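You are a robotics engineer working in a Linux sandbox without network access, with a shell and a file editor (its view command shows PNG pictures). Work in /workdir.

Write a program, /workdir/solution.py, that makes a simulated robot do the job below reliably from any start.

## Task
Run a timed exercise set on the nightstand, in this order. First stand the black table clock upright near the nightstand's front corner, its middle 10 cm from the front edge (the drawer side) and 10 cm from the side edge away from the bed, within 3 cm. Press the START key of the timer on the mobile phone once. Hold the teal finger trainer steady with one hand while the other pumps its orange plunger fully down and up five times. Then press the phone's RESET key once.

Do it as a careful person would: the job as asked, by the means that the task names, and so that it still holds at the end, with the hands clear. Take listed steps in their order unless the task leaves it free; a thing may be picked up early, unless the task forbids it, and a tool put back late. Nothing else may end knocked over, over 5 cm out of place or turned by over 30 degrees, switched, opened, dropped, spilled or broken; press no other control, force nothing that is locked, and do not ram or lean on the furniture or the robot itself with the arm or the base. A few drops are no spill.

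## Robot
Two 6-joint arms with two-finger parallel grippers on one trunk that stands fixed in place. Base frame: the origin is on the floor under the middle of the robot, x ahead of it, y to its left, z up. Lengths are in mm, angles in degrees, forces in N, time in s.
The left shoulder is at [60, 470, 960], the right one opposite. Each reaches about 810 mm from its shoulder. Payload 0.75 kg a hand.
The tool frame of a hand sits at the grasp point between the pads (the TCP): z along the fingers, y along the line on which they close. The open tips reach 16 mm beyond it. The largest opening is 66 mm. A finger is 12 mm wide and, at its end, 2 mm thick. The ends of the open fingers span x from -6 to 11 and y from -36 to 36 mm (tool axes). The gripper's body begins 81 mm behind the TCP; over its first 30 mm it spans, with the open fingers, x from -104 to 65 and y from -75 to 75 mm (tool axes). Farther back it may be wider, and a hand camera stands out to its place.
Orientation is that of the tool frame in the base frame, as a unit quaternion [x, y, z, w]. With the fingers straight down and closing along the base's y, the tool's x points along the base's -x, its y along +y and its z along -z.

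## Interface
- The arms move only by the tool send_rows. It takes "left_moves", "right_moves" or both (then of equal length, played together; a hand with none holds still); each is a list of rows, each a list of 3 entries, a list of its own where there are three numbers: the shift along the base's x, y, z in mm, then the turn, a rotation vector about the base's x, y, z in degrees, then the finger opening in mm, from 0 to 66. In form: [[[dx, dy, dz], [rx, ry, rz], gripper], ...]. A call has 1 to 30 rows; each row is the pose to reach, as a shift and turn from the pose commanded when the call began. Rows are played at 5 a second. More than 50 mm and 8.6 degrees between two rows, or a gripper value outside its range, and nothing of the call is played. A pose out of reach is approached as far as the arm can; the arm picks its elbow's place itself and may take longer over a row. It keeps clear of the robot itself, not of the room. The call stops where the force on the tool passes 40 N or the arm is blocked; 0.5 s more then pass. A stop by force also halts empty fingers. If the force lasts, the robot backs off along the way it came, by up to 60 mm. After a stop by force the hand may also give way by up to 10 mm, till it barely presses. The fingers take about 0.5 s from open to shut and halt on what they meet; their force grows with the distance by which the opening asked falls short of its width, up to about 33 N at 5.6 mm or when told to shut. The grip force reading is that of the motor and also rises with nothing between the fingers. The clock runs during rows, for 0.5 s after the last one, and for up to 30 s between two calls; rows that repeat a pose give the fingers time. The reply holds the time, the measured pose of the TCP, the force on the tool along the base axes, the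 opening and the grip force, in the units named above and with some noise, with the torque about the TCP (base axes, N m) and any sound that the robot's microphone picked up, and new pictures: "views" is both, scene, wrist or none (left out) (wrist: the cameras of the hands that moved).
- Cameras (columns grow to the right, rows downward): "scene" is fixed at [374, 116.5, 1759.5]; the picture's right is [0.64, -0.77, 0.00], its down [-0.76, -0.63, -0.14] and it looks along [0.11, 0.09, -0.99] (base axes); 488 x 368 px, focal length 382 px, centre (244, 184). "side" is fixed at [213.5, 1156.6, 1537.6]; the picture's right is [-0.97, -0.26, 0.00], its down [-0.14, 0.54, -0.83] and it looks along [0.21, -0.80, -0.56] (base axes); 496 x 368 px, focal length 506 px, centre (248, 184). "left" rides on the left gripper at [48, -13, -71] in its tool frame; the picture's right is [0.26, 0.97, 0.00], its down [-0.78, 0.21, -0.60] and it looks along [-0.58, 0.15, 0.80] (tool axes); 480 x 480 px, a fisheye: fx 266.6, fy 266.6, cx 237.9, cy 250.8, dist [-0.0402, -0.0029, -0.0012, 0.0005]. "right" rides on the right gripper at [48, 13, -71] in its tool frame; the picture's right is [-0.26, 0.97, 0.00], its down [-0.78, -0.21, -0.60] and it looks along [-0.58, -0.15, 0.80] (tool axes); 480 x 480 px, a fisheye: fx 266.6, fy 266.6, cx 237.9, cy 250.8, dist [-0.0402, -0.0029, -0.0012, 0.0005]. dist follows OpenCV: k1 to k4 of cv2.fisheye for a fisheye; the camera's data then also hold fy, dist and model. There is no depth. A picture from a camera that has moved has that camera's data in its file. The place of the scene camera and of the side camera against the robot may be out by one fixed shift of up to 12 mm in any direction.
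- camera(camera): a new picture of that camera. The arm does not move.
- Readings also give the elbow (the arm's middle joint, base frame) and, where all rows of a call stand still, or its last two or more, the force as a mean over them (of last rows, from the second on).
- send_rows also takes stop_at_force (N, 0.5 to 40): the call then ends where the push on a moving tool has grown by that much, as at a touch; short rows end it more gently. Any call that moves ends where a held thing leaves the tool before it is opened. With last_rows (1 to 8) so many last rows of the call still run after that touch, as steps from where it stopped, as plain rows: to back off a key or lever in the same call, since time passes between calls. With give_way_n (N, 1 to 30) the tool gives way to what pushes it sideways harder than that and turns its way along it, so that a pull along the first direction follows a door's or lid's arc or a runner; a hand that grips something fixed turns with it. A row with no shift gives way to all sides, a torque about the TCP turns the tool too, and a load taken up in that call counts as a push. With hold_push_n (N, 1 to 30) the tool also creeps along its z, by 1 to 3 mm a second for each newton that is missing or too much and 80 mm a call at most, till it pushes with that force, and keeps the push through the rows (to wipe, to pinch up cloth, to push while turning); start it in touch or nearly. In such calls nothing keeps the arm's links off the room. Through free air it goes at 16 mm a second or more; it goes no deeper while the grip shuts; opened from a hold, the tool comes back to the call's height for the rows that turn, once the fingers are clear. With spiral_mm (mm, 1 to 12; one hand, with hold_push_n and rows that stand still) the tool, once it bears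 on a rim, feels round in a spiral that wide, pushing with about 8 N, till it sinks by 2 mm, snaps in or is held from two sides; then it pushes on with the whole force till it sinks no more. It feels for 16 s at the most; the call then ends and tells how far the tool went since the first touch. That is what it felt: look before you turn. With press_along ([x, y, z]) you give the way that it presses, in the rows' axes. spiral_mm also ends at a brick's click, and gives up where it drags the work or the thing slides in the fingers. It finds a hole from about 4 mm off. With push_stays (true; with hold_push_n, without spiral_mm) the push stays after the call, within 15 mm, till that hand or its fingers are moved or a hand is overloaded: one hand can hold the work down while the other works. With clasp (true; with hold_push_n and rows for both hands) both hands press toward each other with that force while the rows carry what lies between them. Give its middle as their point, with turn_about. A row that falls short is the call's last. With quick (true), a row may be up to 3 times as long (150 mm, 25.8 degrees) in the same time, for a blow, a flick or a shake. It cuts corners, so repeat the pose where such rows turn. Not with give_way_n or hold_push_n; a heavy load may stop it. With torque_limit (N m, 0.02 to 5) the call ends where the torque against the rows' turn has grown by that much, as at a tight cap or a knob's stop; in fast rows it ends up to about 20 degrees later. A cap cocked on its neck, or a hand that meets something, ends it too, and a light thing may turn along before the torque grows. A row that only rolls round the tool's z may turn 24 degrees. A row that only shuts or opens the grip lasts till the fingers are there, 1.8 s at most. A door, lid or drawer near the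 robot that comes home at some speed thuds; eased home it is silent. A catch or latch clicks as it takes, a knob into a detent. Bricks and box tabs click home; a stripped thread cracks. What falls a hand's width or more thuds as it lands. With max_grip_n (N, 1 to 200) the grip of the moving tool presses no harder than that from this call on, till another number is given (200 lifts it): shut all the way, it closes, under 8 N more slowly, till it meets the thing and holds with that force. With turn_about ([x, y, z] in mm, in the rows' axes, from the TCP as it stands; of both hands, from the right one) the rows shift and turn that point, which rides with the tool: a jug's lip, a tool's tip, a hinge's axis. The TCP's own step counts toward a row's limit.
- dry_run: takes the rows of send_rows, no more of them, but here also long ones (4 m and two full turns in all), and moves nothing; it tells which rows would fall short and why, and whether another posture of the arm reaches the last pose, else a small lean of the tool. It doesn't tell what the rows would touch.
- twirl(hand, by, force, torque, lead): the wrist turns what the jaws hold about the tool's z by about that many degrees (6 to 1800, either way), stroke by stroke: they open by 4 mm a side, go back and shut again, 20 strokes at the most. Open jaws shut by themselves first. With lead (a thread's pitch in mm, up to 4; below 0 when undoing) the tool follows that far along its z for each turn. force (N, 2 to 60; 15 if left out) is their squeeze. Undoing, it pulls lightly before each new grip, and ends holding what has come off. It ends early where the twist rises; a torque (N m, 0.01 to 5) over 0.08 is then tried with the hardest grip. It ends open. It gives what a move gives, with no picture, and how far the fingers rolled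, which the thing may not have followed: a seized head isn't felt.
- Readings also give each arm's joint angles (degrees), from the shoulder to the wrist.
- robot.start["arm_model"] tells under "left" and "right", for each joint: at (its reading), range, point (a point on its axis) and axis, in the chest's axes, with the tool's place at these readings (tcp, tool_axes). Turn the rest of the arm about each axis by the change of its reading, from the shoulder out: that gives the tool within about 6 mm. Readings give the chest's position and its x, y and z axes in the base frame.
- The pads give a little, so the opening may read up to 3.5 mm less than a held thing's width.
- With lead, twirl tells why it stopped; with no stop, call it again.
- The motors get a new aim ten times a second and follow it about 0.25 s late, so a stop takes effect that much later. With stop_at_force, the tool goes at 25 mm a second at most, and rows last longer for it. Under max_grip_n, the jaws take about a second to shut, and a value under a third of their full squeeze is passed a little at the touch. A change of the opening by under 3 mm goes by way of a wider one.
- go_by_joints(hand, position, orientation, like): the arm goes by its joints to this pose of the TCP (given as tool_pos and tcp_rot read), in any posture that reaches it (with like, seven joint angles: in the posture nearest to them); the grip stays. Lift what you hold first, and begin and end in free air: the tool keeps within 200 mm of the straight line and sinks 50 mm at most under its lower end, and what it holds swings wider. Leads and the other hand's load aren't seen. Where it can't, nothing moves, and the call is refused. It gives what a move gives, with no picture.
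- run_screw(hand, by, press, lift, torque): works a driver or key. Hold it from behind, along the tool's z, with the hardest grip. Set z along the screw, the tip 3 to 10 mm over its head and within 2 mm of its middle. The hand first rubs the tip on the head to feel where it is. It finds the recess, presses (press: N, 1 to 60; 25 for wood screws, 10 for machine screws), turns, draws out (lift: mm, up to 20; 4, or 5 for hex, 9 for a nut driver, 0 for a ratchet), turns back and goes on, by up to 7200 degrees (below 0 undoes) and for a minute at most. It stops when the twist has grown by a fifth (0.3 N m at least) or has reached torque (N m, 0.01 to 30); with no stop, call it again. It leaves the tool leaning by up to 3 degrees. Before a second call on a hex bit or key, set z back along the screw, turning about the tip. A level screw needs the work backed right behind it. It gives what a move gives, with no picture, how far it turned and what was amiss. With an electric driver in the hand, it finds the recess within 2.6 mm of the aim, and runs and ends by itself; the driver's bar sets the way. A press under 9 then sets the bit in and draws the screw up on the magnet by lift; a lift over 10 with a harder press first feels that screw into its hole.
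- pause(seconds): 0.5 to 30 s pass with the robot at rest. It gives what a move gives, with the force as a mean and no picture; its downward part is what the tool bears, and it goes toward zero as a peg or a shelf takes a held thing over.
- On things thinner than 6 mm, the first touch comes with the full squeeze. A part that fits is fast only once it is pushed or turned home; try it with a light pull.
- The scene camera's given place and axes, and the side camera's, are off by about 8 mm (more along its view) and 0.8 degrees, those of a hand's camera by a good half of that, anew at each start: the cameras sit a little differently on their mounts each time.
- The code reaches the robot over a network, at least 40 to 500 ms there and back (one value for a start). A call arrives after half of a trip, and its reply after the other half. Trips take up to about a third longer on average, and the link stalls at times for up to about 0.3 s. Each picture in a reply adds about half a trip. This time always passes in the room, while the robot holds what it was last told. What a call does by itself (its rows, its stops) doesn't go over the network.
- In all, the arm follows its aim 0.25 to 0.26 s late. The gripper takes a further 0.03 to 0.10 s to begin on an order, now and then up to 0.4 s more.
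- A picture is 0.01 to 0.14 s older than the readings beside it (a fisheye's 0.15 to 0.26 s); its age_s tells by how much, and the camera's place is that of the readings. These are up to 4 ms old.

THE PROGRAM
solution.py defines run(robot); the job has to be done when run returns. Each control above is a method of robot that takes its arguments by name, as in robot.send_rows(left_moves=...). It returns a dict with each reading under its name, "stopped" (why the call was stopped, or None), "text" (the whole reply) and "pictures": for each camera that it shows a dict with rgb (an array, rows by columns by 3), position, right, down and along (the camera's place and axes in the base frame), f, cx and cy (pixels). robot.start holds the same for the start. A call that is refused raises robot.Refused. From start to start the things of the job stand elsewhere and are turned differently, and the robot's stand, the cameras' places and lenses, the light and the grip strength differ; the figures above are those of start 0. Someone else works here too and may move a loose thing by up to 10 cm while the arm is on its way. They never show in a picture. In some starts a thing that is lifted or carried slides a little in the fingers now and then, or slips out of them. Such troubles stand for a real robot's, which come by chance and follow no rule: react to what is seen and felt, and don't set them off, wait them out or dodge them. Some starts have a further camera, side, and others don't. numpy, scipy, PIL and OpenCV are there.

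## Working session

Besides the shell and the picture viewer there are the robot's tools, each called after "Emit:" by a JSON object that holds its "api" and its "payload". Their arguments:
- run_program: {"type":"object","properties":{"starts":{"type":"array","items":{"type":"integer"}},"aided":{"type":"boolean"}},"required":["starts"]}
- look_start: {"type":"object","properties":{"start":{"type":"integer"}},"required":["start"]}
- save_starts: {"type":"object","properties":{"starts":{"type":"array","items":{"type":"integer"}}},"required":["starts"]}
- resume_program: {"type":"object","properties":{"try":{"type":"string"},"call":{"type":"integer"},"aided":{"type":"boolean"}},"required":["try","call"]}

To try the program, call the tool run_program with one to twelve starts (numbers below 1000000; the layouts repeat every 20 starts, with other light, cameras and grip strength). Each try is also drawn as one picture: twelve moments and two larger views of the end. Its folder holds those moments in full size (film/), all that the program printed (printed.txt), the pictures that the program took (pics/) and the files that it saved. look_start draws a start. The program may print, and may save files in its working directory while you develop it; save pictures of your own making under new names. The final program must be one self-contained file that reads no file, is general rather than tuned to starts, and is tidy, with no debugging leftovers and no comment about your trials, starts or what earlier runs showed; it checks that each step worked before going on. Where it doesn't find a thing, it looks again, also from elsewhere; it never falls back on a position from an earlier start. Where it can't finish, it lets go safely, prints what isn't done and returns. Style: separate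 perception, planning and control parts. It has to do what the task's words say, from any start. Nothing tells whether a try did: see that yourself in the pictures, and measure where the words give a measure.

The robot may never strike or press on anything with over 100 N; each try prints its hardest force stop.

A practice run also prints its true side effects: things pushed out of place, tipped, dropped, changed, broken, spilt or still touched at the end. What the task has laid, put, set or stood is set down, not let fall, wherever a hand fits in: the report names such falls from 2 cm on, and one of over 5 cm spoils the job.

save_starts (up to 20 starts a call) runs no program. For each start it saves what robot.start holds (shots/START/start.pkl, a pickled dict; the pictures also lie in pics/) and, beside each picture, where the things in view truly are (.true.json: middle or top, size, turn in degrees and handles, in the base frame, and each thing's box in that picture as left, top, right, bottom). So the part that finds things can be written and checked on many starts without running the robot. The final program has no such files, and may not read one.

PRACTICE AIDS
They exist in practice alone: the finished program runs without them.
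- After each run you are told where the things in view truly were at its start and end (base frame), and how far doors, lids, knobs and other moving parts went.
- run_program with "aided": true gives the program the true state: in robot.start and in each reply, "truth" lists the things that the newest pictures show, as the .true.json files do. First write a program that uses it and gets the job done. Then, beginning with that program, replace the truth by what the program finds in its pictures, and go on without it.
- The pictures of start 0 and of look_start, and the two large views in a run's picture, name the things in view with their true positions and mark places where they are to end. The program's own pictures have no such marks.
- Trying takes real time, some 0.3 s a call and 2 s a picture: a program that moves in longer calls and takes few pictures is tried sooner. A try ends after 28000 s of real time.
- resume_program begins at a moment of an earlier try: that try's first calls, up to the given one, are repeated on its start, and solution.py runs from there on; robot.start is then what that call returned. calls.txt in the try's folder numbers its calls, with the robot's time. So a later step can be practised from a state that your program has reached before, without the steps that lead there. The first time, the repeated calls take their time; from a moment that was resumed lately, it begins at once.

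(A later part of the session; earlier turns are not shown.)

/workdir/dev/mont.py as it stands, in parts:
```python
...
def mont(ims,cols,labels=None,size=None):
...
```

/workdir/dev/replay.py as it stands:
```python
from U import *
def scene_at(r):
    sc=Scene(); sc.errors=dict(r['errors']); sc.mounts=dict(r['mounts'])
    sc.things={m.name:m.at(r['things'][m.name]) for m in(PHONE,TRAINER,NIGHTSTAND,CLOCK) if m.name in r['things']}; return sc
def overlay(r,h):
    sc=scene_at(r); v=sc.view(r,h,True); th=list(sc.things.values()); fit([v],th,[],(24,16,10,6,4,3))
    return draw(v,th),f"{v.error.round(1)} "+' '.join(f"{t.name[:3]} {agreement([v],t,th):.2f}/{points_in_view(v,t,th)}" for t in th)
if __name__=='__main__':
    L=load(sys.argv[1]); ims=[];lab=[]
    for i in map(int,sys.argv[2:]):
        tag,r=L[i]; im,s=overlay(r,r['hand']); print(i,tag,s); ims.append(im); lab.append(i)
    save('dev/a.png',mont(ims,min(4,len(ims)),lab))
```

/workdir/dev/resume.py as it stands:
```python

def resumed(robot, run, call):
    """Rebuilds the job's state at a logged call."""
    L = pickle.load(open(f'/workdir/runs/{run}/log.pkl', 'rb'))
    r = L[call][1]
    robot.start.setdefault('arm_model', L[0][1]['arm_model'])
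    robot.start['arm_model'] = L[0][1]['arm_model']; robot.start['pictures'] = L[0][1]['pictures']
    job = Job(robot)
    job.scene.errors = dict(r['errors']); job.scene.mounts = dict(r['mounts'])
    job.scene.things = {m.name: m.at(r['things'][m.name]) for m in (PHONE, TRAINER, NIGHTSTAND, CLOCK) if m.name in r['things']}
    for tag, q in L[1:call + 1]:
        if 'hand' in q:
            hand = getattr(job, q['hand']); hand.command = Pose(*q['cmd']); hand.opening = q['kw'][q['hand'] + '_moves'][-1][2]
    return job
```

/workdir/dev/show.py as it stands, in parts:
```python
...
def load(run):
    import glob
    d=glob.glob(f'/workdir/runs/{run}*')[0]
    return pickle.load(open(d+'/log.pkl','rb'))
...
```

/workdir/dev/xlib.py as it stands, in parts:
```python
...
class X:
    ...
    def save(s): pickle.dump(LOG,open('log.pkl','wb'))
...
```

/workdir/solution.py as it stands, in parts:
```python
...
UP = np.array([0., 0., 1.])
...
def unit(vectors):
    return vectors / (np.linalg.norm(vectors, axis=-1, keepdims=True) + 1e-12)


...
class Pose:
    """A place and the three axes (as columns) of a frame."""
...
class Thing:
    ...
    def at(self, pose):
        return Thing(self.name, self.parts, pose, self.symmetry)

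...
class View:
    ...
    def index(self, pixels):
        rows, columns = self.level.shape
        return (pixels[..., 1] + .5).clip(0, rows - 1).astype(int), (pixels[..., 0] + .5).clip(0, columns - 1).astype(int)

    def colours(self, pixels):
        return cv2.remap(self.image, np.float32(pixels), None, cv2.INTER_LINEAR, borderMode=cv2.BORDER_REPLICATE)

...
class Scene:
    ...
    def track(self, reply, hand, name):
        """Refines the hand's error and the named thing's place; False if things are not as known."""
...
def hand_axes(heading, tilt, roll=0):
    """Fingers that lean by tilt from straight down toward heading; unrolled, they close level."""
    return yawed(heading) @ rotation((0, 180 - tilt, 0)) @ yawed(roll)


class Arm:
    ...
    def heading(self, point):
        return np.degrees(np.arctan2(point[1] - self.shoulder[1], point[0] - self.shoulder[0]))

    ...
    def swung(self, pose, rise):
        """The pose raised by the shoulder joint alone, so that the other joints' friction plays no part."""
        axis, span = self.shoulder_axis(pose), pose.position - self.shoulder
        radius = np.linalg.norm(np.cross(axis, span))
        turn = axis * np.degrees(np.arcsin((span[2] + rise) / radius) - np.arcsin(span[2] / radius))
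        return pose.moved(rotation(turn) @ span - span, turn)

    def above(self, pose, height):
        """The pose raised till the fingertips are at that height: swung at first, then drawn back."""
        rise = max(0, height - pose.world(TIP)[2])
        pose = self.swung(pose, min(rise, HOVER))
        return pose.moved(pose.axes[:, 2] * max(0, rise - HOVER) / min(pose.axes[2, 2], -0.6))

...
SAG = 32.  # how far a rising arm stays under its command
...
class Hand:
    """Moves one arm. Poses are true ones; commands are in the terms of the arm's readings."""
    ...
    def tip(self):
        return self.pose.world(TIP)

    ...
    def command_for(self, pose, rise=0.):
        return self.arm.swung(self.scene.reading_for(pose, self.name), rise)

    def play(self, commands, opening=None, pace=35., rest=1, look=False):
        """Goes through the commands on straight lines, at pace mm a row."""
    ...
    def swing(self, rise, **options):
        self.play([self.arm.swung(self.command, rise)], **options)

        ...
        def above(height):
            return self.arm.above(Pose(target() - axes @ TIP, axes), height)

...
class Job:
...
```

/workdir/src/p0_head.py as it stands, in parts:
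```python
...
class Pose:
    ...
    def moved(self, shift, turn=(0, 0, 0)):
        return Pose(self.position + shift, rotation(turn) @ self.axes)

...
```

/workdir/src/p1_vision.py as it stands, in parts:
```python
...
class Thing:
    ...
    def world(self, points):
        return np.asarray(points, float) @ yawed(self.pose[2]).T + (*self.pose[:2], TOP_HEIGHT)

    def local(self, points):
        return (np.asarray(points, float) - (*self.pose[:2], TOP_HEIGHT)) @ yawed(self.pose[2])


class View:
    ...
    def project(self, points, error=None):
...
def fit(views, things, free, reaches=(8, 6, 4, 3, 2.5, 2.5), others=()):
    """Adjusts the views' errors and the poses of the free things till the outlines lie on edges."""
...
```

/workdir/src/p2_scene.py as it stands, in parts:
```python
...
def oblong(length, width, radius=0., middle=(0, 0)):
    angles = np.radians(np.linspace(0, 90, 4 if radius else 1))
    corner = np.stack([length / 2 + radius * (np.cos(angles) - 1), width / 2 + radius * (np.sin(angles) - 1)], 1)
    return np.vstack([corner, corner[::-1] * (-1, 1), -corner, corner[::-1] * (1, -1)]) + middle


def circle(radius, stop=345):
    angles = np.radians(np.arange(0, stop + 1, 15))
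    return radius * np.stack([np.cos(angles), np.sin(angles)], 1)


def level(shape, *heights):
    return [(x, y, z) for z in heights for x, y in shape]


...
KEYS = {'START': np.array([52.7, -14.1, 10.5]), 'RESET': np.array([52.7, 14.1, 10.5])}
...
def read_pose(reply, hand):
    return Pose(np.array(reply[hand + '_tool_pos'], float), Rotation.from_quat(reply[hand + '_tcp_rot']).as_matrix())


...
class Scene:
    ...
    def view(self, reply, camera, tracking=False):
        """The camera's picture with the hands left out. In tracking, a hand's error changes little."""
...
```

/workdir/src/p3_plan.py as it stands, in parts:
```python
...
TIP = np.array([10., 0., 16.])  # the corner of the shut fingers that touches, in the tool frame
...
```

Emit:
{"api": "resume_program", "payload": {"try": "010_start0", "call": 35, "aided": true}}

```text
start 0: the program ran to its end; ended at 97 s after 18 calls; force stops 0; side effects: none; picture: runs/017_start0/film.png
truly, at the start (base frame, mm): table clock middle [538.0, -73.0, 802.0], turned -149.0 degrees; nightstand top top [559.0, 262.0, 735.0], turned -135.0 degrees; phone start key middle [600.0, 101.0, 745.0], slid to -0.0 (shut 0.0, open 1.0); finger press trainer middle [503.0, 47.0, 752.0], turned -123.0 degrees; trainer plunger middle [503.0, 47.0, 788.0], slid to -0.0 (shut 0.0, open 15.0); phone reset key middle [620.0, 121.0, 745.0], slid to -0.0 (shut 0.0, open 1.0); mobile phone middle [573.0, 148.0, 740.0], turned -45.0 degrees; bedside lamp switch middle [709.0, 197.0, 782.0], slid to -0.0 (shut 0.0, open 4.0); bedside lamp middle [799.0, 177.0, 1132.0], turned -135.0 degrees
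truly, at the end (base frame, mm): table clock middle [411.0, 132.0, 802.0], turned -140.0 degrees; nightstand top top [559.0, 262.0, 735.0], turned -135.0 degrees; phone start key middle [600.0, 101.0, 745.0], slid to -0.0 (shut 0.0, open 1.0); finger press trainer middle [503.0, 47.0, 752.0], turned -123.0 degrees; trainer plunger middle [503.0, 47.0, 788.0], slid to -0.0 (shut 0.0, open 15.0); phone reset key middle [620.0, 121.0, 745.0], slid to -0.0 (shut 0.0, open 1.0); mobile phone middle [573.0, 148.0, 740.0], turned -45.0 degrees; bedside lamp switch middle [709.0, 197.0, 782.0], slid to -0.0 (shut 0.0, open 4.0); bedside lamp middle [799.0, 177.0, 1132.0], turned -135.0 degrees; top nightstand drawer middle [622.0, 218.0, 600.0], slid to 0.0 (shut 0.0, open 330.0)
truly, parts that move: phone start key slides from 0 (shut) to 1 (open) mm: -0 at the start, -0 to -0 on the way, -0 at the end; trainer plunger slides from 0 (shut) to 15 (open) mm: -0 at the start, -0 to -0 on the way, -0 at the end; phone reset key slides from 0 (shut) to 1 (open) mm: -0 at the start, -0 to -0 on the way, -0 at the end; bedside lamp switch slides from 0 (shut) to 4 (open) mm: -0 at the start, -0 to -0 on the way, -0 at the end; top nightstand drawer slides from 0 (shut) to 330 (open) mm: 0 at the start, 0 to 0 on the way, 0 at the end
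same [606.8  99.3 775.7] -0.1 [-17.  12.   4.] [33.9, 53.6, 0.0, 62.1, 2.3, 29.2, -2.1]  [] [-0.0]
same [606.9  99.1 775.7] -0.1 [-16.  11.   4.] [33.9, 53.6, 0.0, 62.0, 2.3, 29.3, -2.1]  [] [-0.0]
same [606.9  99.  775.7] -0.1 [-15.  10.   3.] [33.9, 53.6, 0.0, 62.0, 2.3, 29.3, -2.1]  [] [-0.0]
tiny [607.   98.9 775.7] -0.1 [-14.  10.   4.] [33.9, 53.7, 0.0, 61.9, 2.3, 29.3, -2.1]  [] [-0.0]
tiny [607.   98.8 775.7] -0.1 [-13.  10.   3.] [33.9, 53.7, 0.0, 61.9, 2.3, 29.3, -2.1]  [] [-0.0]
tiny [607.   98.7 775.6] -0.2 [-12.   9.   4.] [33.9, 53.7, 0.0, 61.9, 2.3, 29.3, -2.1]  [] [-0.0]
tiny [607.   98.6 775.5] -0.3 [-11.   8.   3.] [33.9, 53.7, 0.0, 61.9, 2.3, 29.3, -2.1]  [] [-0.0]
tiny [607.   98.6 775.5] -0.3 [-11.   8.   3.] [33.9, 53.7, 0.0, 61.8, 2.3, 29.3, -2.1]  [] [-0.0]
tiny [607.   98.5 775.4] -0.4 [-10.   8.   3.] [33.9, 53.8, 0.0, 61.8, 2.3, 29.3, -2.1]  [] [-0.0]
.3 [607.   98.5 775.3] -0.8 [-9.  7.  3.] [34.0, 53.8, 0.0, 61.8, 2.3, 29.3, -2.1]  [] [-0.0]
.3 [607.   98.5 774.7] -1.1 [-20.  13.   4.] [34.0, 53.9, 0.0, 61.7, 2.3, 29.3, -2.1]  [] [-0.0]
down [603.  101.6 754.9] 3.1 [0. 0. 5.] [34.0, 55.6, 0.0, 61.7, 2.1, 29.0, -1.9]  [] [-0.0]
hold [604.5 100.6 745.4] -6.4 [-14.   9.  11.] [34.0, 56.8, 0.0, 61.7, 2.2, 27.4, -1.9] click [] [-0.0]
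after [604.6 100.4 745.4] -6.4 [-13.  10.  10.] [34.0, 56.8, 0.0, 61.6, 2.2, 27.4, -1.9]  [] [-0.0]
up [608.5  97.6 765.7] -46.1 [ 22. -14.  -8.] [34.0, 54.8, 0.0, 62.2, 2.1, 27.0, -1.7]  [] [-0.0]
down [603.9 100.2 748.2] -13.6 [0. 3. 5.] [34.1, 56.3, 0.0, 62.2, 1.7, 27.0, -1.3]  [] [-0.0]
stop [601.5  99.7 747.2] 0.0 [-13.   8.   1.] [34.1, 56.5, 0.0, 61.7, 2.6, 28.1, -2.2] click ["stopped in row 2 (left hand): the force on the tool changed by as much as was asked; the commanded pose now lies on the row's line, as far along as the tool got"] [0.0]
up [611.   93.8 782.6] -24.6 [-1. -1. -9.] [34.0, 54.0, 0.0, 60.1, 3.0, 30.1, -2.6]  [] [-0.0]
```

```bash
cd /workdir && python - <<'E'
import sys; sys.path.insert(0,'dev')
from replay import *
L=load('011'); ims=[];lab=[]
for i in (3,5,13,22,24):
    r=L[i][1]; sc=scene_at(r); v=sc.view(r,'left',True); th=list(sc.things.values()); fit([v],th,[],(24,16,10,6,4,3)); ph=sc.things['phone']; fit([v],th,[ph],(6,4,3))
    tp=read_pose(r,'left').moved(v.error[:3],v.error[3:]); t=v.project(tp.world(TIP)); k=6
    x0,y0=int(t[0])-45,int(t[1])-55
    im=cv2.resize(gam(r['pictures']['left']['rgb'][y0:y0+80,x0:x0+90],.5),None,fx=k*.8,fy=k*.8,interpolation=cv2.INTER_CUBIC); k*=.8
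    P=(v.project(ph.world(np.array(level(oblong(11.3,22.3),-0.5))+KEYS['START']))-(x0,y0)+.5)*k
    cv2.polylines(im,[P.astype(np.int32)],True,(0,255,0),1); cv2.circle(im,tuple(((t-(x0,y0)+.5)*k).astype(int)),3,(255,0,0),1)
    ims.append(im); lab.append(f"{i} {(ph.local(tp.world(TIP))-KEYS['START']).round(1)}")
save('dev/a.png',mont(ims,3,lab))
E
```

```text
(no output)
```

View /workdir/dev/a.png

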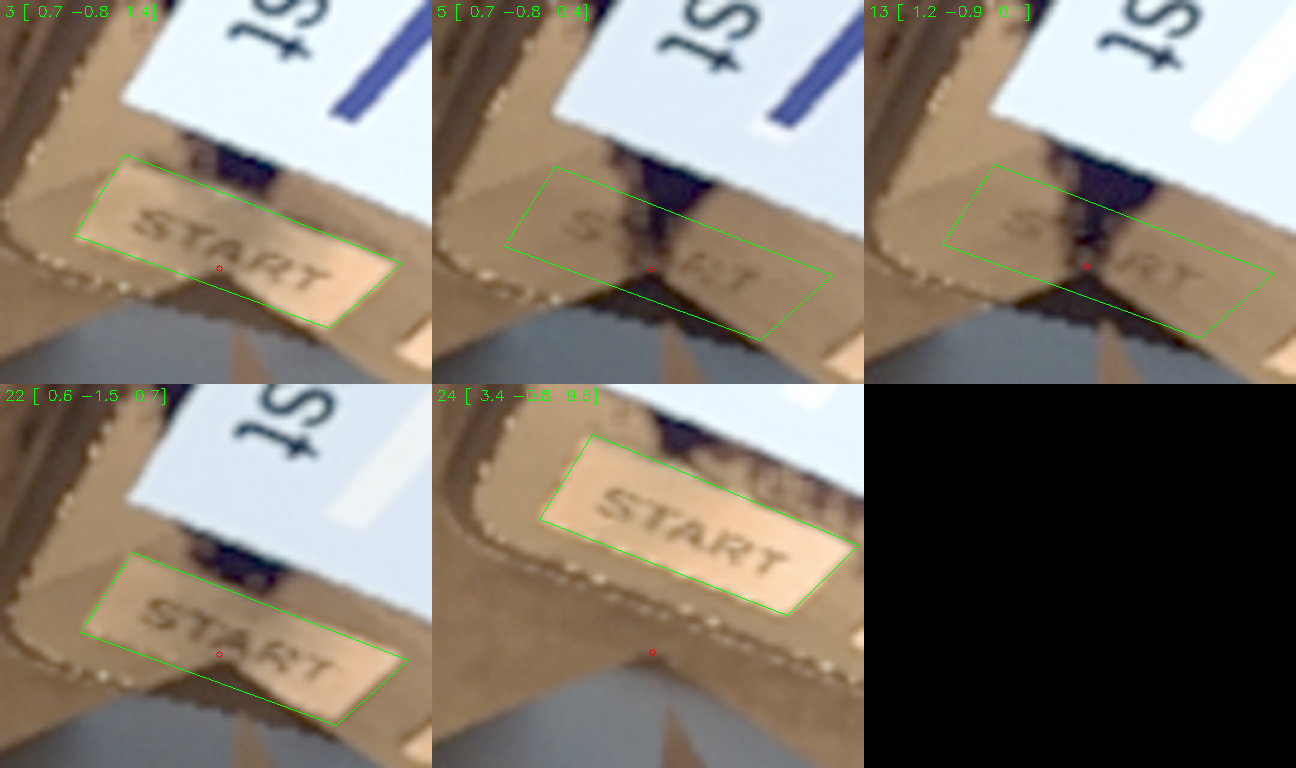

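```bash
cd /workdir && cat > dev/ekey.py <<'E'
def digits(job):
    h = job.left; v = job.scene.view(h.reply, 'left', True); th = [t.at(t.pose) for t in job.scene.things.values()]
    fit([v], th, [], (10, 6, 4, 3)); ph = [t for t in th if t.name == 'phone'][0]; fit([v], th, [ph], (4, 3))
    x, y = np.meshgrid(np.arange(4, 38, .5), np.arange(14, -16, -.5))
    px = v.project(ph.world(np.stack([x, y, 0 * x + 9.5], -1))); c = v.colours(px)[..., 1]
    return c / np.percentile(c, 80), v.usable[v.index(px)] > 0
def running(job):
    h = job.left; a, m = digits(job); h.play([h.command], rest=2, look=True); b, n = digits(job)
    return ((abs(a - b) > .45) & m & n).sum()
STATE = [False]
def raw(self, cmds, **kw):
    h = self; part = cmds
    rows = [[s.tolist(), t.tolist(), h.opening] for s, t in map(h.command.to, cmds)]
    h.reply = h.robot.send_rows(left_moves=rows, views='none', **kw); h.clicks += str(h.reply.get('heard')).count('click')
    h.command = cmds[-1]
    if h.reply['stopped']: h.command = h.arm.swung(h.command, h.lag)
Hand.raw = raw
def trials(job, geometry, methods, spot=(-1, 0, 0), opening=0):
    h = job.left; key = KEYS['START'] + spot
    target = lambda: job.scene.things['phone'].world(key)
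    aside, tilt, roll = geometry
    axes = hand_axes(h.arm.heading(target()) + aside, tilt, roll)
    TIP[1] = np.sign(-axes[2, 1]) * (opening / 2 + 1.5) * (roll != 0)
    h.play([h.command_for(h.arm.above(Pose(target() - axes @ TIP, axes), 776), SAG + 10)], look=True, opening=opening)
    assert 'reach' not in h.reply['text']
    def aim():
        job.scene.track(h.reply, 'left', 'phone')
        miss = (target() - h.arm.swung(h.pose, 745.5 - h.tip[2]).world(TIP)) * (1, 1, 0)
        return h.command.moved(miss * (np.linalg.norm(miss) > 1.2))
    for _ in range(2): h.play([aim()], look=True)
    out = {}; offs = []; print(h.reply['left_joint angles'][3:], end=' ')
    for name, gap, press in methods:
        h.clicks = 0
        c = aim(); h.play([h.arm.swung(c, -(-h.lag + 2 + h.tip[2] - 746.5 - gap))], pace=15, rest=1)
        resync = press(h)
        a = h.clicks; offs.append(job.scene.things['phone'].local(h.tip) - KEYS['START'])
        h.clicks = 0; h.swing(h.lag + SAG + 30 + 12 * bool(resync), pace=45, rest=1, look=True); b = h.clicks
        if resync: h.command = h.command.moved((h.lag + 31.5) * UP)
        n = running(job); now = n > 12
        out.setdefault(name, []).append('ok' if a + b == 1 and now != STATE[0] else f"{a}{b}{'t' if now != STATE[0] else '-'}")
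        STATE[0] = now
    print(geometry, spot, opening, np.mean(offs, 0).round(1), np.std(offs, 0).round(1), '\n   ' + '\n   '.join(f"{k}: {' '.join(v)}" for k, v in out.items()))
def ramp(step, depth=9):
    def press(h):
        total = h.tip[2] - 746.5 + depth; n = max(1, int(round(total / step)))
        h.play([h.arm.swung(h.command, -total / n * k) for k in range(1, n + 1)], pace=100, rest=2)
    return press
def hold(force):
    def press(h):
        way = unit(h.arm.swung(h.pose, -1).world(TIP) - h.tip)
        h.raw([h.command] * 7, hold_push_n=force, press_along=way.tolist()); return True
    return press
def stop(force, step):
    def press(h):
        h.raw([h.arm.swung(h.command, -step * k) for k in range(1, int(26 / step))], stop_at_force=force)
    return press
def safe(job, *a, **k):
    try: trials(job, *a, **k)
    except Upset as u: print(a[0], u)
E
cat > dev/e1.py <<'E'
def _run(robot):
    job = resumed(robot, '010_start0', 35)
    Job.exp = exp; job.exp()
def exp(self):
    safe(self, (0, 30, 0), [('one25', 25, ramp(99, 7)), ('hold4', 6, hold(4)), ('stop5', 8, stop(5, 4)), ('r3', 8, ramp(3))] * 8)
    safe(self, (0, 30, 14), [('one25', 25, ramp(99, 7)), ('r1', 4, ramp(1, 7)), ('r6', 12, ramp(6)), ('r3', 8, ramp(3))] * 8)
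E
cat src/p*.py dev/wrap.py dev/resume.py dev/ekey.py dev/e1.py > solution.py
```

```text
(no output)
```

Emit:
{"api": "resume_program", "payload": {"try": "010_start0", "call": 35}}

```text
start 0: the program ran to its end; ended at 335 s after 136 calls; force stops 1, the hardest at 40 N; side effects: none; picture: runs/018_start0/film.png
truly, at the start (base frame, mm): table clock middle [538.0, -73.0, 802.0], turned -149.0 degrees; nightstand top top [559.0, 262.0, 735.0], turned -135.0 degrees; phone start key middle [600.0, 101.0, 745.0], slid to -0.0 (shut 0.0, open 1.0); finger press trainer middle [503.0, 47.0, 752.0], turned -123.0 degrees; trainer plunger middle [503.0, 47.0, 788.0], slid to -0.0 (shut 0.0, open 15.0); phone reset key middle [620.0, 121.0, 745.0], slid to -0.0 (shut 0.0, open 1.0); mobile phone middle [573.0, 148.0, 740.0], turned -45.0 degrees; bedside lamp switch middle [709.0, 197.0, 782.0], slid to -0.0 (shut 0.0, open 4.0); bedside lamp middle [799.0, 177.0, 1132.0], turned -135.0 degrees
truly, at the end (base frame, mm): table clock middle [411.0, 132.0, 802.0], turned -140.0 degrees; nightstand top top [559.0, 262.0, 735.0], turned -135.0 degrees; phone start key middle [601.0, 101.0, 745.0], slid to -0.0 (shut 0.0, open 1.0); finger press trainer middle [503.0, 47.0, 752.0], turned -123.0 degrees; trainer plunger middle [503.0, 47.0, 788.0], slid to -0.0 (shut 0.0, open 15.0); phone reset key middle [621.0, 121.0, 745.0], slid to -0.0 (shut 0.0, open 1.0); mobile phone middle [574.0, 148.0, 740.0], turned -45.0 degrees; bedside lamp switch middle [709.0, 197.0, 782.0], slid to -0.0 (shut 0.0, open 4.0); bedside lamp middle [799.0, 177.0, 1132.0], turned -135.0 degrees; top nightstand drawer middle [622.0, 218.0, 600.0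], slid to 0.0 (shut 0.0, open 330.0)
truly, parts that move: phone start key slides from 0 (shut) to 1 (open) mm: -0 at the start, -0 to 1 on the way, -0 at the end; trainer plunger slides from 0 (shut) to 15 (open) mm: -0 at the start, -0 to -0 on the way, -0 at the end; phone reset key slides from 0 (shut) to 1 (open) mm: -0 at the start, -0 to -0 on the way, -0 at the end; bedside lamp switch slides from 0 (shut) to 4 (open) mm: -0 at the start, -0 to -0 on the way, -0 at the end; top nightstand drawer slides from 0 (shut) to 330 (open) mm: 0 at the start, 0 to 0 on the way, 0 at the end
[61.1, 1.9, 30.6, -1.0] (0, 30, 0) the left hand was stopped: stopped in row 3 (left hand): the force on the tool passed its limit at 40 N (the readings are from after the stop); the commanded pose is now the measured one
[61.1, 0.8, 30.6, -14.1] (0, 30, 14) (-1, 0, 0) 0 [-1.7 -0.  -0.3] [0.7 0.6 0.3] 
   one25: 10- ok 20t 20- 20- 20t 20t 20-
   r1: ok ok 10- 10- 20- ok ok 20-
   r6: 20t 10- ok ok ok 20t ok 10-
   r3: 10- ok ok ok 10- ok ok ok
```

```bash
cd /workdir && cat > dev/e1.py <<'E'
def _run(robot):
    job = resumed(robot, '010_start0', 35)
    Job.exp = exp; job.exp()
def exp(self):
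    safe(self, (0, 37, 0), [('hold3', 4, hold(3)), ('hold7', 6, hold(7)), ('stop5', 8, stop(5, 4)), ('one4', 2, ramp(99, 4))] * 10, (-2.5, 0, 0))
E
cat src/p*.py dev/wrap.py dev/resume.py dev/ekey.py dev/e1.py > solution.py
```

```text
(no output)
```

Emit:
{"api": "resume_program", "payload": {"try": "010_start0", "call": 35, "aided": true}}

```text
start 0: the program ran to its end; ended at 350 s after 163 calls; force stops 0; side effects: none; picture: runs/019_start0/film.png
truly, at the start (base frame, mm): table clock middle [538.0, -73.0, 802.0], turned -149.0 degrees; nightstand top top [559.0, 262.0, 735.0], turned -135.0 degrees; phone start key middle [600.0, 101.0, 745.0], slid to -0.0 (shut 0.0, open 1.0); finger press trainer middle [503.0, 47.0, 752.0], turned -123.0 degrees; trainer plunger middle [503.0, 47.0, 788.0], slid to -0.0 (shut 0.0, open 15.0); phone reset key middle [620.0, 121.0, 745.0], slid to -0.0 (shut 0.0, open 1.0); mobile phone middle [573.0, 148.0, 740.0], turned -45.0 degrees; bedside lamp switch middle [709.0, 197.0, 782.0], slid to -0.0 (shut 0.0, open 4.0); bedside lamp middle [799.0, 177.0, 1132.0], turned -135.0 degrees
truly, at the end (base frame, mm): table clock middle [411.0, 132.0, 802.0], turned -140.0 degrees; nightstand top top [559.0, 262.0, 735.0], turned -135.0 degrees; phone start key middle [601.0, 101.0, 745.0], slid to -0.0 (shut 0.0, open 1.0); finger press trainer middle [503.0, 47.0, 752.0], turned -123.0 degrees; trainer plunger middle [503.0, 47.0, 788.0], slid to -0.0 (shut 0.0, open 15.0); phone reset key middle [621.0, 121.0, 745.0], slid to -0.0 (shut 0.0, open 1.0); mobile phone middle [574.0, 148.0, 740.0], turned -45.0 degrees; bedside lamp switch middle [709.0, 197.0, 782.0], slid to -0.0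 (shut 0.0, open 4.0); bedside lamp middle [799.0, 177.0, 1132.0], turned -135.0 degrees; top nightstand drawer middle [622.0, 218.0, 600.0], slid to 0.0 (shut 0.0, open 330.0)
truly, parts that move: phone start key slides from 0 (shut) to 1 (open) mm: -0 at the start, -0 to 1 on the way, -0 at the end; trainer plunger slides from 0 (shut) to 15 (open) mm: -0 at the start, -0 to -0 on the way, -0 at the end; phone reset key slides from 0 (shut) to 1 (open) mm: -0 at the start, -0 to -0 on the way, -0 at the end; bedside lamp switch slides from 0 (shut) to 4 (open) mm: -0 at the start, -0 to -0 on the way, -0 at the end; top nightstand drawer slides from 0 (shut) to 330 (open) mm: 0 at the start, 0 to 0 on the way, 0 at the end
[70.3, 2.1, 17.6, -1.5] (0, 37, 0) (-2.5, 0, 0) 0 [-1.1  0.4  0.3] [1.5 1.2 1.7] 
   hold3: 10- ok ok 00- 00- 10- ok ok ok ok
   hold7: 11- 11- 20- 00- ok ok 20- ok ok 10-
   stop5: 10- 20t ok 00- ok ok ok ok ok ok
   one4: ok 20- ok ok 20- ok ok ok 20- ok
```

```bash
cd /workdir
cat > dev/e1.py <<'E'
def _run(robot):
    job = resumed(robot, '010_start0', 35)
    Job.exp = exp; job.exp()
def exp(self):
    h = self.left
    h.swing(SAG + 70); h.swing(-SAG - 10)
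    for s in (.02, .04, .08, .15, .3, .6):
        out = []
        for k in range(7):
            a = h.tip
            h.raw([h.arm.swung(h.command, -s * k) for k in range(1, 9)])
            F = h.reply['left_contact_force']; d = h.tip - a
            out.append(f"{.82*F[0]-.57*F[1]:.0f}/{.82*d[0]-.57*d[1]:.1f}/{d[2]:.1f}")
        print(s, ' '.join(out))
E
cat src/p*.py dev/wrap.py dev/resume.py dev/ekey.py dev/e1.py > solution.py
```

```text
(no output)
```

Emit:
{"api": "resume_program", "payload": {"try": "010_start0", "call": 35}}

```text
start 0: the program ran to its end; ended at 177 s after 44 calls; force stops 0; side effects: none; picture: runs/020_start0/film.png
truly, at the start (base frame, mm): table clock middle [538.0, -73.0, 802.0], turned -149.0 degrees; nightstand top top [559.0, 262.0, 735.0], turned -135.0 degrees; phone start key middle [600.0, 101.0, 745.0], slid to -0.0 (shut 0.0, open 1.0); finger press trainer middle [503.0, 47.0, 752.0], turned -123.0 degrees; trainer plunger middle [503.0, 47.0, 788.0], slid to -0.0 (shut 0.0, open 15.0); phone reset key middle [620.0, 121.0, 745.0], slid to -0.0 (shut 0.0, open 1.0); mobile phone middle [573.0, 148.0, 740.0], turned -45.0 degrees; bedside lamp switch middle [709.0, 197.0, 782.0], slid to -0.0 (shut 0.0, open 4.0); bedside lamp middle [799.0, 177.0, 1132.0], turned -135.0 degrees
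truly, at the end (base frame, mm): table clock middle [411.0, 132.0, 802.0], turned -140.0 degrees; nightstand top top [559.0, 262.0, 735.0], turned -135.0 degrees; phone start key middle [600.0, 101.0, 745.0], slid to -0.0 (shut 0.0, open 1.0); finger press trainer middle [503.0, 47.0, 752.0], turned -123.0 degrees; trainer plunger middle [503.0, 47.0, 788.0], slid to -0.0 (shut 0.0, open 15.0); phone reset key middle [620.0, 121.0, 745.0], slid to -0.0 (shut 0.0, open 1.0); mobile phone middle [573.0, 148.0, 740.0], turned -45.0 degrees; bedside lamp switch middle [709.0, 197.0, 782.0], slid to -0.0 (shut 0.0, open 4.0); top nightstand drawer middle [622.0, 218.0, 600.0], slid to 0.0 (shut 0.0, open 330.0); bedside lamp middle [799.0, 177.0, 1132.0], turned -135.0 degrees
truly, parts that move: phone start key slides from 0 (shut) to 1 (open) mm: -0 at the start, -0 to -0 on the way, -0 at the end; trainer plunger slides from 0 (shut) to 15 (open) mm: -0 at the start, -0 to -0 on the way, -0 at the end; phone reset key slides from 0 (shut) to 1 (open) mm: -0 at the start, -0 to -0 on the way, -0 at the end; bedside lamp switch slides from 0 (shut) to 4 (open) mm: -0 at the start, -0 to -0 on the way, -0 at the end; top nightstand drawer slides from 0 (shut) to 330 (open) mm: 0 at the start, 0 to 0 on the way, 0 at the end
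0.02 -18/0.7/-0.7 -17/0.2/-0.2 -15/0.3/-0.1 -17/0.2/-0.3 -14/0.2/-0.1 -12/0.1/-0.3 -12/0.2/-0.8
0.04 -4/-0.1/-0.5 -13/0.0/0.2 -3/-0.1/-0.5 -11/-0.1/-0.7 4/0.1/-0.5 -3/0.0/-0.5 -16/-0.1/-0.4
0.08 3/0.0/-0.2 -0/0.1/-0.8 -1/-0.4/-0.6 -22/-0.9/-0.7 -21/0.3/0.1 -5/-0.0/-0.5 -9/-0.2/-0.3
0.15 4/0.2/-0.4 -2/-0.4/-1.5 -2/0.3/-0.4 -3/-0.1/-0.8 -4/-0.8/-2.6 -2/-0.4/-0.4 -3/-0.1/-0.7
0.3 -11/-0.5/-1.7 -8/-0.7/-2.4 -11/-0.5/-4.2 2/0.3/-0.3 -14/-1.4/-2.6 -4/-0.3/-2.1 -10/-0.7/-2.3
0.6 -21/-1.8/-7.0 -9/-1.2/-3.5 -13/-0.5/-3.9 5/-1.0/-4.9 -21/-3.2/-6.7 -8/-0.2/-2.5 -4/-0.6/-5.1
```

```bash
cd /workdir && cat >> dev/ekey.py <<'E'
def key_now(h): return [t['now'] for t in h.reply['truth'] if 'start' in t['name']][0]
def slides(job, geometry, spot=(-1, 0, 0), opening=0, extra=(0, 5)):
    h = job.left; key = KEYS['START'] + spot
    target = lambda: job.scene.things['phone'].world(key)
    aside, tilt, roll = geometry
    axes = hand_axes(h.arm.heading(target()) + aside, tilt, roll)
    TIP[1] = np.sign(-axes[2, 1]) * (opening / 2 + 1.5) * (roll != 0)
    h.play([h.command_for(h.arm.above(Pose(target() - axes @ TIP, axes), 776), SAG + 10)], look=True, opening=opening)
    assert 'reach' not in h.reply['text']
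    for _ in range(2):
        job.scene.track(h.reply, 'left', 'phone')
        h.play([h.command.moved((target() - h.arm.swung(h.pose, 745.5 - h.tip[2]).world(TIP)) * (1, 1, 0))], look=True)
    h.swing(-(-h.lag + 2 + h.tip[2] - 746.5 - 4), pace=15); h.clicks = 0
    while key_now(h) < .95 and h.lag < 15: h.swing(-1.5)
    ph = job.scene.things['phone']; y = ph.world((0, 1, 0)) - ph.world((0, 0, 0))
    print(geometry, opening, 'pressed', h.clicks, round(h.lag, 1), (ph.local(h.tip) - KEYS['START']).round(1))
    for e in extra:
        h.clicks = 0; h.swing(-e - 1); out = [h.clicks]
        for d, pace in ((6, 1), (-12, 1), (12, 4), (-12, 4), (12, 13), (-6, 13)):
            h.clicks = 0; h.play([h.command.moved(y * d)], pace=pace)
            out.append(f"{h.clicks}@{(ph.local(h.tip) - KEYS['START']).round(0)[:2]}{key_now(h)}")
        print('  ', round(h.lag), *out)
    h.swing(h.lag + SAG + 30, pace=45)
E
cat > dev/e1.py <<'E'
def _run(robot):
    job = resumed(robot, '010_start0', 35)
    Job.exp = exp; job.exp()
def exp(self):
    for g, o in (((0, 36, 0), 0), ((0, 36, 15), 25), ((0, 36, 35), 0)):
        slides(self, g, opening=o)
E
cat src/p*.py dev/wrap.py dev/resume.py dev/ekey.py dev/e1.py > solution.py
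```

```text
(no output)
```

Emit:
{"api": "resume_program", "payload": {"try": "010_start0", "call": 35, "aided": true}}

```text
start 0: the program ran to its end; ended at 194 s after 74 calls; force stops 0; side effects: none; picture: runs/021_start0/film.png
truly, at the start (base frame, mm): table clock middle [538.0, -73.0, 802.0], turned -149.0 degrees; nightstand top top [559.0, 262.0, 735.0], turned -135.0 degrees; phone start key middle [600.0, 101.0, 745.0], slid to -0.0 (shut 0.0, open 1.0); finger press trainer middle [503.0, 47.0, 752.0], turned -123.0 degrees; trainer plunger middle [503.0, 47.0, 788.0], slid to -0.0 (shut 0.0, open 15.0); phone reset key middle [620.0, 121.0, 745.0], slid to -0.0 (shut 0.0, open 1.0); mobile phone middle [573.0, 148.0, 740.0], turned -45.0 degrees; bedside lamp switch middle [709.0, 197.0, 782.0], slid to -0.0 (shut 0.0, open 4.0); bedside lamp middle [799.0, 177.0, 1132.0], turned -135.0 degrees
truly, at the end (base frame, mm): table clock middle [411.0, 132.0, 802.0], turned -140.0 degrees; nightstand top top [559.0, 262.0, 735.0], turned -135.0 degrees; phone start key middle [604.0, 100.0, 745.0], slid to -0.0 (shut 0.0, open 1.0); finger press trainer middle [503.0, 47.0, 752.0], turned -123.0 degrees; trainer plunger middle [503.0, 47.0, 788.0], slid to -0.0 (shut 0.0, open 15.0); phone reset key middle [623.0, 120.0, 745.0], slid to -0.0 (shut 0.0, open 1.0); mobile phone middle [576.0, 146.0, 740.0], turned -44.0 degrees; bedside lamp switch middle [709.0, 197.0, 782.0], slid to -0.0 (shut 0.0, open 4.0); top nightstand drawer middle [622.0, 218.0, 600.0], slid to 0.0 (shut 0.0, open 330.0); bedside lamp middle [799.0, 177.0, 1132.0], turned -135.0 degrees
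truly, parts that move: phone start key slides from 0 (shut) to 1 (open) mm: -0 at the start, -0 to 1 on the way, -0 at the end; trainer plunger slides from 0 (shut) to 15 (open) mm: -0 at the start, -0 to -0 on the way, -0 at the end; phone reset key slides from 0 (shut) to 1 (open) mm: -0 at the start, -0 to -0 on the way, -0 at the end; bedside lamp switch slides from 0 (shut) to 4 (open) mm: -0 at the start, -0 to -0 on the way, -0 at the end; top nightstand drawer slides from 0 (shut) to 330 (open) mm: 0 at the start, 0 to 0 on the way, 0 at the end
(0, 36, 0) 0 pressed 1 4.6 [ 0.5  0.  -0.1]
   6 0 0@[1. 1.]1.0 0@[2. 1.]1.0 0@[2. 1.]1.0 0@[2. 1.]1.0 0@[2. 1.]1.0 0@[2. 1.]1.0
   11 0 0@[2. 1.]1.0 0@[2. 1.]1.0 0@[2. 1.]1.0 0@[3. 1.]1.0 0@[2. 1.]1.0 0@[2. 1.]1.0
(0, 36, 15) 25 pressed 1 3.5 [ 0.1  1.3 -0.9]
   5 0 0@[1. 2.]1.0 0@[1. 2.]1.0 0@[1. 2.]1.0 0@[1. 2.]1.0 0@[1. 3.]1.0 0@[1. 2.]1.0
   10 0 0@[1. 3.]1.0 0@[2. 2.]1.0 0@[2. 3.]1.0 0@[2. 3.]1.0 0@[2. 3.]1.0 0@[2. 3.]1.0
(0, 36, 35) 0 pressed 1 6.0 [-1.2 -0.1 -1.7]
   7 0 0@[-1.  0.]1.0 0@[-1.  0.]1.0 0@[-1.  0.]1.0 0@[-0.  0.]1.0 0@[-0.  0.]1.0 0@[-0.  0.]1.0
   13 0 0@[-0.  0.]1.0 0@[0. 0.]1.0 0@[0. 1.]1.0 0@[0. 0.]1.0 0@[0. 0.]1.0 0@[0. 0.]1.0
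```

```bash
cd /workdir && python - <<'E'
s=open('dev/ekey.py').read()
s=s.replace("((6, 1), (-12, 1), (12, 4), (-12, 4), (12, 13), (-6, 13))","((14, 1), (-28, 1), (28, 4), (-28, 4), (28, 13), (-28, 13), (14, 13))")
open('dev/ekey.py','w').write(s)
E
cat src/p*.py dev/wrap.py dev/resume.py dev/ekey.py dev/e1.py > solution.py
```

```text
(no output)
```

Emit:
{"api": "resume_program", "payload": {"try": "010_start0", "call": 35, "aided": true}}

```text
start 0: the program ran to its end; ended at 243 s after 80 calls; force stops 0; side effects: none; picture: runs/022_start0/film.png
truly, at the start (base frame, mm): table clock middle [538.0, -73.0, 802.0], turned -149.0 degrees; nightstand top top [559.0, 262.0, 735.0], turned -135.0 degrees; phone start key middle [600.0, 101.0, 745.0], slid to -0.0 (shut 0.0, open 1.0); finger press trainer middle [503.0, 47.0, 752.0], turned -123.0 degrees; trainer plunger middle [503.0, 47.0, 788.0], slid to -0.0 (shut 0.0, open 15.0); phone reset key middle [620.0, 121.0, 745.0], slid to -0.0 (shut 0.0, open 1.0); mobile phone middle [573.0, 148.0, 740.0], turned -45.0 degrees; bedside lamp switch middle [709.0, 197.0, 782.0], slid to -0.0 (shut 0.0, open 4.0); bedside lamp middle [799.0, 177.0, 1132.0], turned -135.0 degrees
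truly, at the end (base frame, mm): table clock middle [411.0, 132.0, 802.0], turned -140.0 degrees; nightstand top top [559.0, 262.0, 735.0], turned -135.0 degrees; phone start key middle [600.0, 97.0, 745.0], slid to -0.0 (shut 0.0, open 1.0); finger press trainer middle [503.0, 47.0, 752.0], turned -123.0 degrees; trainer plunger middle [503.0, 47.0, 788.0], slid to -0.0 (shut 0.0, open 15.0); phone reset key middle [620.0, 117.0, 745.0], slid to -0.0 (shut 0.0, open 1.0); mobile phone middle [573.0, 145.0, 740.0], turned -46.0 degrees; bedside lamp switch middle [709.0, 197.0, 782.0], slid to -0.0 (shut 0.0, open 4.0); top nightstand drawer middle [622.0, 218.0, 600.0], slid to 0.0 (shut 0.0, open 330.0); bedside lamp middle [799.0, 177.0, 1132.0], turned -135.0 degrees
truly, parts that move: phone start key slides from 0 (shut) to 1 (open) mm: -0 at the start, -0 to 1 on the way, -0 at the end; trainer plunger slides from 0 (shut) to 15 (open) mm: -0 at the start, -0 to -0 on the way, -0 at the end; phone reset key slides from 0 (shut) to 1 (open) mm: -0 at the start, -0 to -0 on the way, -0 at the end; bedside lamp switch slides from 0 (shut) to 4 (open) mm: -0 at the start, -0 to -0 on the way, -0 at the end; top nightstand drawer slides from 0 (shut) to 330 (open) mm: 0 at the start, 0 to 0 on the way, 0 at the end
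(0, 36, 0) 0 pressed 2 4.6 [ 0.3 -0.5 -0.1]
   5 0 4@[2. 6.]1.0 0@[1. 1.]1.0 4@[3. 6.]1.0 0@[1. 2.]1.0 4@[2. 6.]1.0 1@[1. 2.]1.0 0@[1. 2.]1.0
   11 0 0@[3. 3.]1.0 0@[2. 2.]1.0 0@[3. 3.]1.0 0@[3. 1.]1.0 0@[3. 3.]1.0 0@[2. 1.]1.0 0@[2. 1.]1.0
(0, 36, 15) 25 pressed 1 5.2 [-0.3  1.3 -0.7]
   6 0 1@[0. 8.]1.0 0@[-0.  4.]1.0 1@[-0.  7.]1.0 0@[-1.  2.]1.0 3@[-1.  8.]1.0 0@[-1.  4.]1.0 0@[-2.  3.]1.0
   12 0 0@[0. 5.]1.0 0@[1. 4.]1.0 0@[1. 5.]1.0 0@[1. 3.]1.0 0@[0. 4.]1.0 0@[0. 3.]1.0 0@[-0.  3.]1.0
(0, 36, 35) 0 pressed 1 5.3 [ 0.3 -0.7 -0.9]
   6 0 1@[1. 6.]1.0 0@[1. 4.]1.0 1@[0. 6.]1.0 0@[0. 4.]1.0 3@[0. 6.]1.0 0@[-0.  3.]1.0 0@[-1.  3.]1.0
   12 0 0@[1. 4.]1.0 0@[1. 2.]1.0 0@[2. 4.]1.0 0@[2. 2.]1.0 0@[2. 3.]1.0 0@[2. 2.]1.0 0@[1. 1.]1.0
```

```bash
cd /workdir
cat >> dev/ekey.py <<'E'
def creep(after=0, verbose=False):
    def press(h):
        z0 = h.tip[2]; trace = []; t0 = h.reply['time']
        for k in range(14):
            h.raw([h.command] * 8); trace.append(f"{h.tip[2] - 746.5:.1f}" + (f"/{key_now(h)}" if key_now(h) > 0 else '') + '*' * h.clicks)
            if h.clicks: break
        if verbose: print(f"{z0 - 746.5:.1f} F{h.reply['left_contact_force'][0]:.0f}:", *trace)
        if after: h.swing(-after)
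    return press
E
cat > dev/e1.py <<'E'
def _run(robot):
    job = resumed(robot, '010_start0', 35)
    Job.exp = exp; job.exp()
def exp(self):
    safe(self, (0, 36, 0), [('creep', 2.5, creep(0, True)), ('creep+8', 2.5, creep(8, True))] * 6, (-1.5, 0, 0))
E
cat src/p*.py dev/wrap.py dev/resume.py dev/ekey.py dev/e1.py > solution.py
```

```text
(no output)
```

Emit:
{"api": "resume_program", "payload": {"try": "010_start0", "call": 35, "aided": true}}

```text
start 0: the program ran to its end; ended at 364 s after 138 calls; force stops 0; side effects: none; picture: runs/023_start0/film.png
truly, at the start (base frame, mm): table clock middle [538.0, -73.0, 802.0], turned -149.0 degrees; nightstand top top [559.0, 262.0, 735.0], turned -135.0 degrees; phone start key middle [600.0, 101.0, 745.0], slid to -0.0 (shut 0.0, open 1.0); finger press trainer middle [503.0, 47.0, 752.0], turned -123.0 degrees; trainer plunger middle [503.0, 47.0, 788.0], slid to -0.0 (shut 0.0, open 15.0); phone reset key middle [620.0, 121.0, 745.0], slid to -0.0 (shut 0.0, open 1.0); mobile phone middle [573.0, 148.0, 740.0], turned -45.0 degrees; bedside lamp switch middle [709.0, 197.0, 782.0], slid to -0.0 (shut 0.0, open 4.0); bedside lamp middle [799.0, 177.0, 1132.0], turned -135.0 degrees
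truly, at the end (base frame, mm): table clock middle [411.0, 132.0, 802.0], turned -140.0 degrees; nightstand top top [559.0, 262.0, 735.0], turned -135.0 degrees; phone start key middle [599.0, 102.0, 745.0], slid to -0.0 (shut 0.0, open 1.0); finger press trainer middle [503.0, 47.0, 752.0], turned -123.0 degrees; trainer plunger middle [503.0, 47.0, 788.0], slid to -0.0 (shut 0.0, open 15.0); phone reset key middle [619.0, 121.0, 745.0], slid to -0.0 (shut 0.0, open 1.0); mobile phone middle [572.0, 149.0, 740.0], turned -45.0 degrees; bedside lamp switch middle [709.0, 197.0, 782.0], slid to -0.0 (shut 0.0, open 4.0); top nightstand drawer middle [622.0, 218.0, 600.0], slid to 0.0 (shut 0.0, open 330.0); bedside lamp middle [799.0, 177.0, 1132.0], turned -135.0 degrees
truly, parts that move: phone start key slides from 0 (shut) to 1 (open) mm: -0 at the start, -0 to 1 on the way, -0 at the end; trainer plunger slides from 0 (shut) to 15 (open) mm: -0 at the start, -0 to -0 on the way, -0 at the end; phone reset key slides from 0 (shut) to 1 (open) mm: -0 at the start, -0 to -0 on the way, -0 at the end; bedside lamp switch slides from 0 (shut) to 4 (open) mm: -0 at the start, -0 to -0 on the way, -0 at the end; top nightstand drawer slides from 0 (shut) to 330 (open) mm: 0 at the start, 0 to 0 on the way, 0 at the end
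[69.1, 2.1, 19.2, -1.3] 2.5 F-4: 1.6 1.1 0.4 -0.1 -0.5/0.2 -0.8/0.5 -1.0/0.7*
4.8 F-2: 3.8 2.7 2.0 1.2 0.5 0.1 -0.3/0.1 -0.4/0.3 -0.6/0.5 -0.8/0.7*
1.5 F-4: 1.2 0.8 0.5 0.1 -0.1/0.1 -0.4/0.3 -0.4/0.5 -0.5/0.6*
0.9 F-6: 0.8 0.6 0.4 0.2 -0.0/0.1 -0.3/0.3 -0.5/0.5 -0.7/0.7*
2.8 F-4: 2.0 1.5 0.9 0.4 0.2/0.1 -0.1/0.3 -0.3/0.5 -0.7/0.7*
2.8 F-3: 2.0 1.4 0.8 0.2 -0.2/0.1 -0.4/0.3 -0.6/0.6 -0.9/0.8*
2.7 F-3: 2.2 1.7 1.2 0.7 0.3 -0.1 -0.3/0.2 -0.5/0.4 -0.7/0.6*
2.1 F-4: 1.6 0.7 0.2 -0.1/0.1 -0.3/0.4 -0.6/0.6 -0.9/0.8*
2.7 F-3: 1.7 1.3 0.6 -0.0 -0.3/0.3 -0.5/0.5 -0.8/0.8*
1.9 F-4: 1.4 1.0 0.6 0.2 -0.0/0.1 -0.2/0.3 -0.3/0.5 -0.5/0.7*
3.3 F-0: 1.8 0.8 0.1 -0.3/0.4 -0.6/0.8*
2.4 F-4: 1.8 1.3 0.7 0.2 0.1/0.1 -0.1/0.4 -0.4/0.6 -0.8/0.8*
(0, 36, 0) (-1.5, 0, 0) 0 [-1.4  0.6  0.1] [0.9 0.7 0.3] 
   creep: 11t 11- ok 10- ok ok
   creep+8: ok 20- ok ok ok ok
```

```bash
cd /workdir
cat >> dev/ekey.py <<'E'
def creep2(after=0, wait=6):
    def press(h):
        for k in range(14):
            h.raw([h.command] * 12)
            if h.clicks: break
        h.raw([h.command] * int(5 * wait)); KEYNOW.append(key_now(h))
        if after: h.swing(-after)
    return press
KEYNOW = []
E
cat > dev/e1.py <<'E'
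def _run(robot):
    job = resumed(robot, '010_start0', 35)
    Job.exp = exp; job.exp()
def exp(self):
    safe(self, (0, 36, 0), [('creep', 2, creep2(0)), ('creep+14', 2, creep2(14))] * 22, (-1.5, 0, 0))
    print(KEYNOW[::2], KEYNOW[1::2])
E
cat src/p*.py dev/wrap.py dev/resume.py dev/ekey.py dev/e1.py > solution.py
```

```text
(no output)
```

Emit:
{"api": "resume_program", "payload": {"try": "010_start0", "call": 35, "aided": true}}

```text
start 0: the program ran to its end; ended at 1302 s after 418 calls; force stops 0; side effects: none; picture: runs/024_start0/film.png
truly, at the start (base frame, mm): table clock middle [538.0, -73.0, 802.0], turned -149.0 degrees; nightstand top top [559.0, 262.0, 735.0], turned -135.0 degrees; phone start key middle [600.0, 101.0, 745.0], slid to -0.0 (shut 0.0, open 1.0); finger press trainer middle [503.0, 47.0, 752.0], turned -123.0 degrees; trainer plunger middle [503.0, 47.0, 788.0], slid to -0.0 (shut 0.0, open 15.0); phone reset key middle [620.0, 121.0, 745.0], slid to -0.0 (shut 0.0, open 1.0); mobile phone middle [573.0, 148.0, 740.0], turned -45.0 degrees; bedside lamp switch middle [709.0, 197.0, 782.0], slid to -0.0 (shut 0.0, open 4.0); bedside lamp middle [799.0, 177.0, 1132.0], turned -135.0 degrees
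truly, at the end (base frame, mm): table clock middle [411.0, 132.0, 802.0], turned -140.0 degrees; nightstand top top [559.0, 262.0, 735.0], turned -135.0 degrees; phone start key middle [603.0, 99.0, 745.0], slid to -0.0 (shut 0.0, open 1.0); finger press trainer middle [503.0, 47.0, 752.0], turned -123.0 degrees; trainer plunger middle [503.0, 47.0, 788.0], slid to -0.0 (shut 0.0, open 15.0); phone reset key middle [623.0, 119.0, 745.0], slid to -0.0 (shut 0.0, open 1.0); mobile phone middle [576.0, 146.0, 740.0], turned -44.0 degrees; bedside lamp switch middle [709.0, 197.0, 782.0], slid to -0.0 (shut 0.0, open 4.0); top nightstand drawer middle [622.0, 218.0, 600.0], slid to 0.0 (shut 0.0, open 330.0); bedside lamp middle [799.0, 177.0, 1132.0], turned -135.0 degrees
truly, parts that move: phone start key slides from 0 (shut) to 1 (open) mm: -0 at the start, -0 to 1 on the way, -0 at the end; trainer plunger slides from 0 (shut) to 15 (open) mm: -0 at the start, -0 to -0 on the way, -0 at the end; phone reset key slides from 0 (shut) to 1 (open) mm: -0 at the start, -0 to -0 on the way, -0 at the end; bedside lamp switch slides from 0 (shut) to 4 (open) mm: -0 at the start, -0 to -0 on the way, -0 at the end; top nightstand drawer slides from 0 (shut) to 330 (open) mm: 0 at the start, 0 to 0 on the way, 0 at the end
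[69.1, 2.1, 19.2, -1.3] (0, 36, 0) (-1.5, 0, 0) 0 [-1.1  0.3 -0.3] [0.9 0.9 0.2] 
   creep: ok ok 10- ok ok ok ok ok ok ok ok 10- ok ok ok ok 10- ok 10- ok 10- ok
   creep+14: ok ok ok ok 10- 20t 10- ok 10- ok ok ok ok 10- ok ok ok ok ok ok ok ok
[1.0, 1.0, 1.0, 1.0, 1.0, 1.0, 1.0, 1.0, 1.0, 1.0, 1.0, 1.0, 1.0, 1.0, 1.0, 1.0, 1.0, 1.0, 1.0, 1.0, 1.0, 1.0] [1.0, 1.0, 1.0, 1.0, 1.0, 1.0, 1.0, 1.0, 1.0, 1.0, 1.0, 1.0, 1.0, 1.0, 1.0, 1.0, 1.0, 1.0, 1.0, 1.0, 1.0, 1.0]
```

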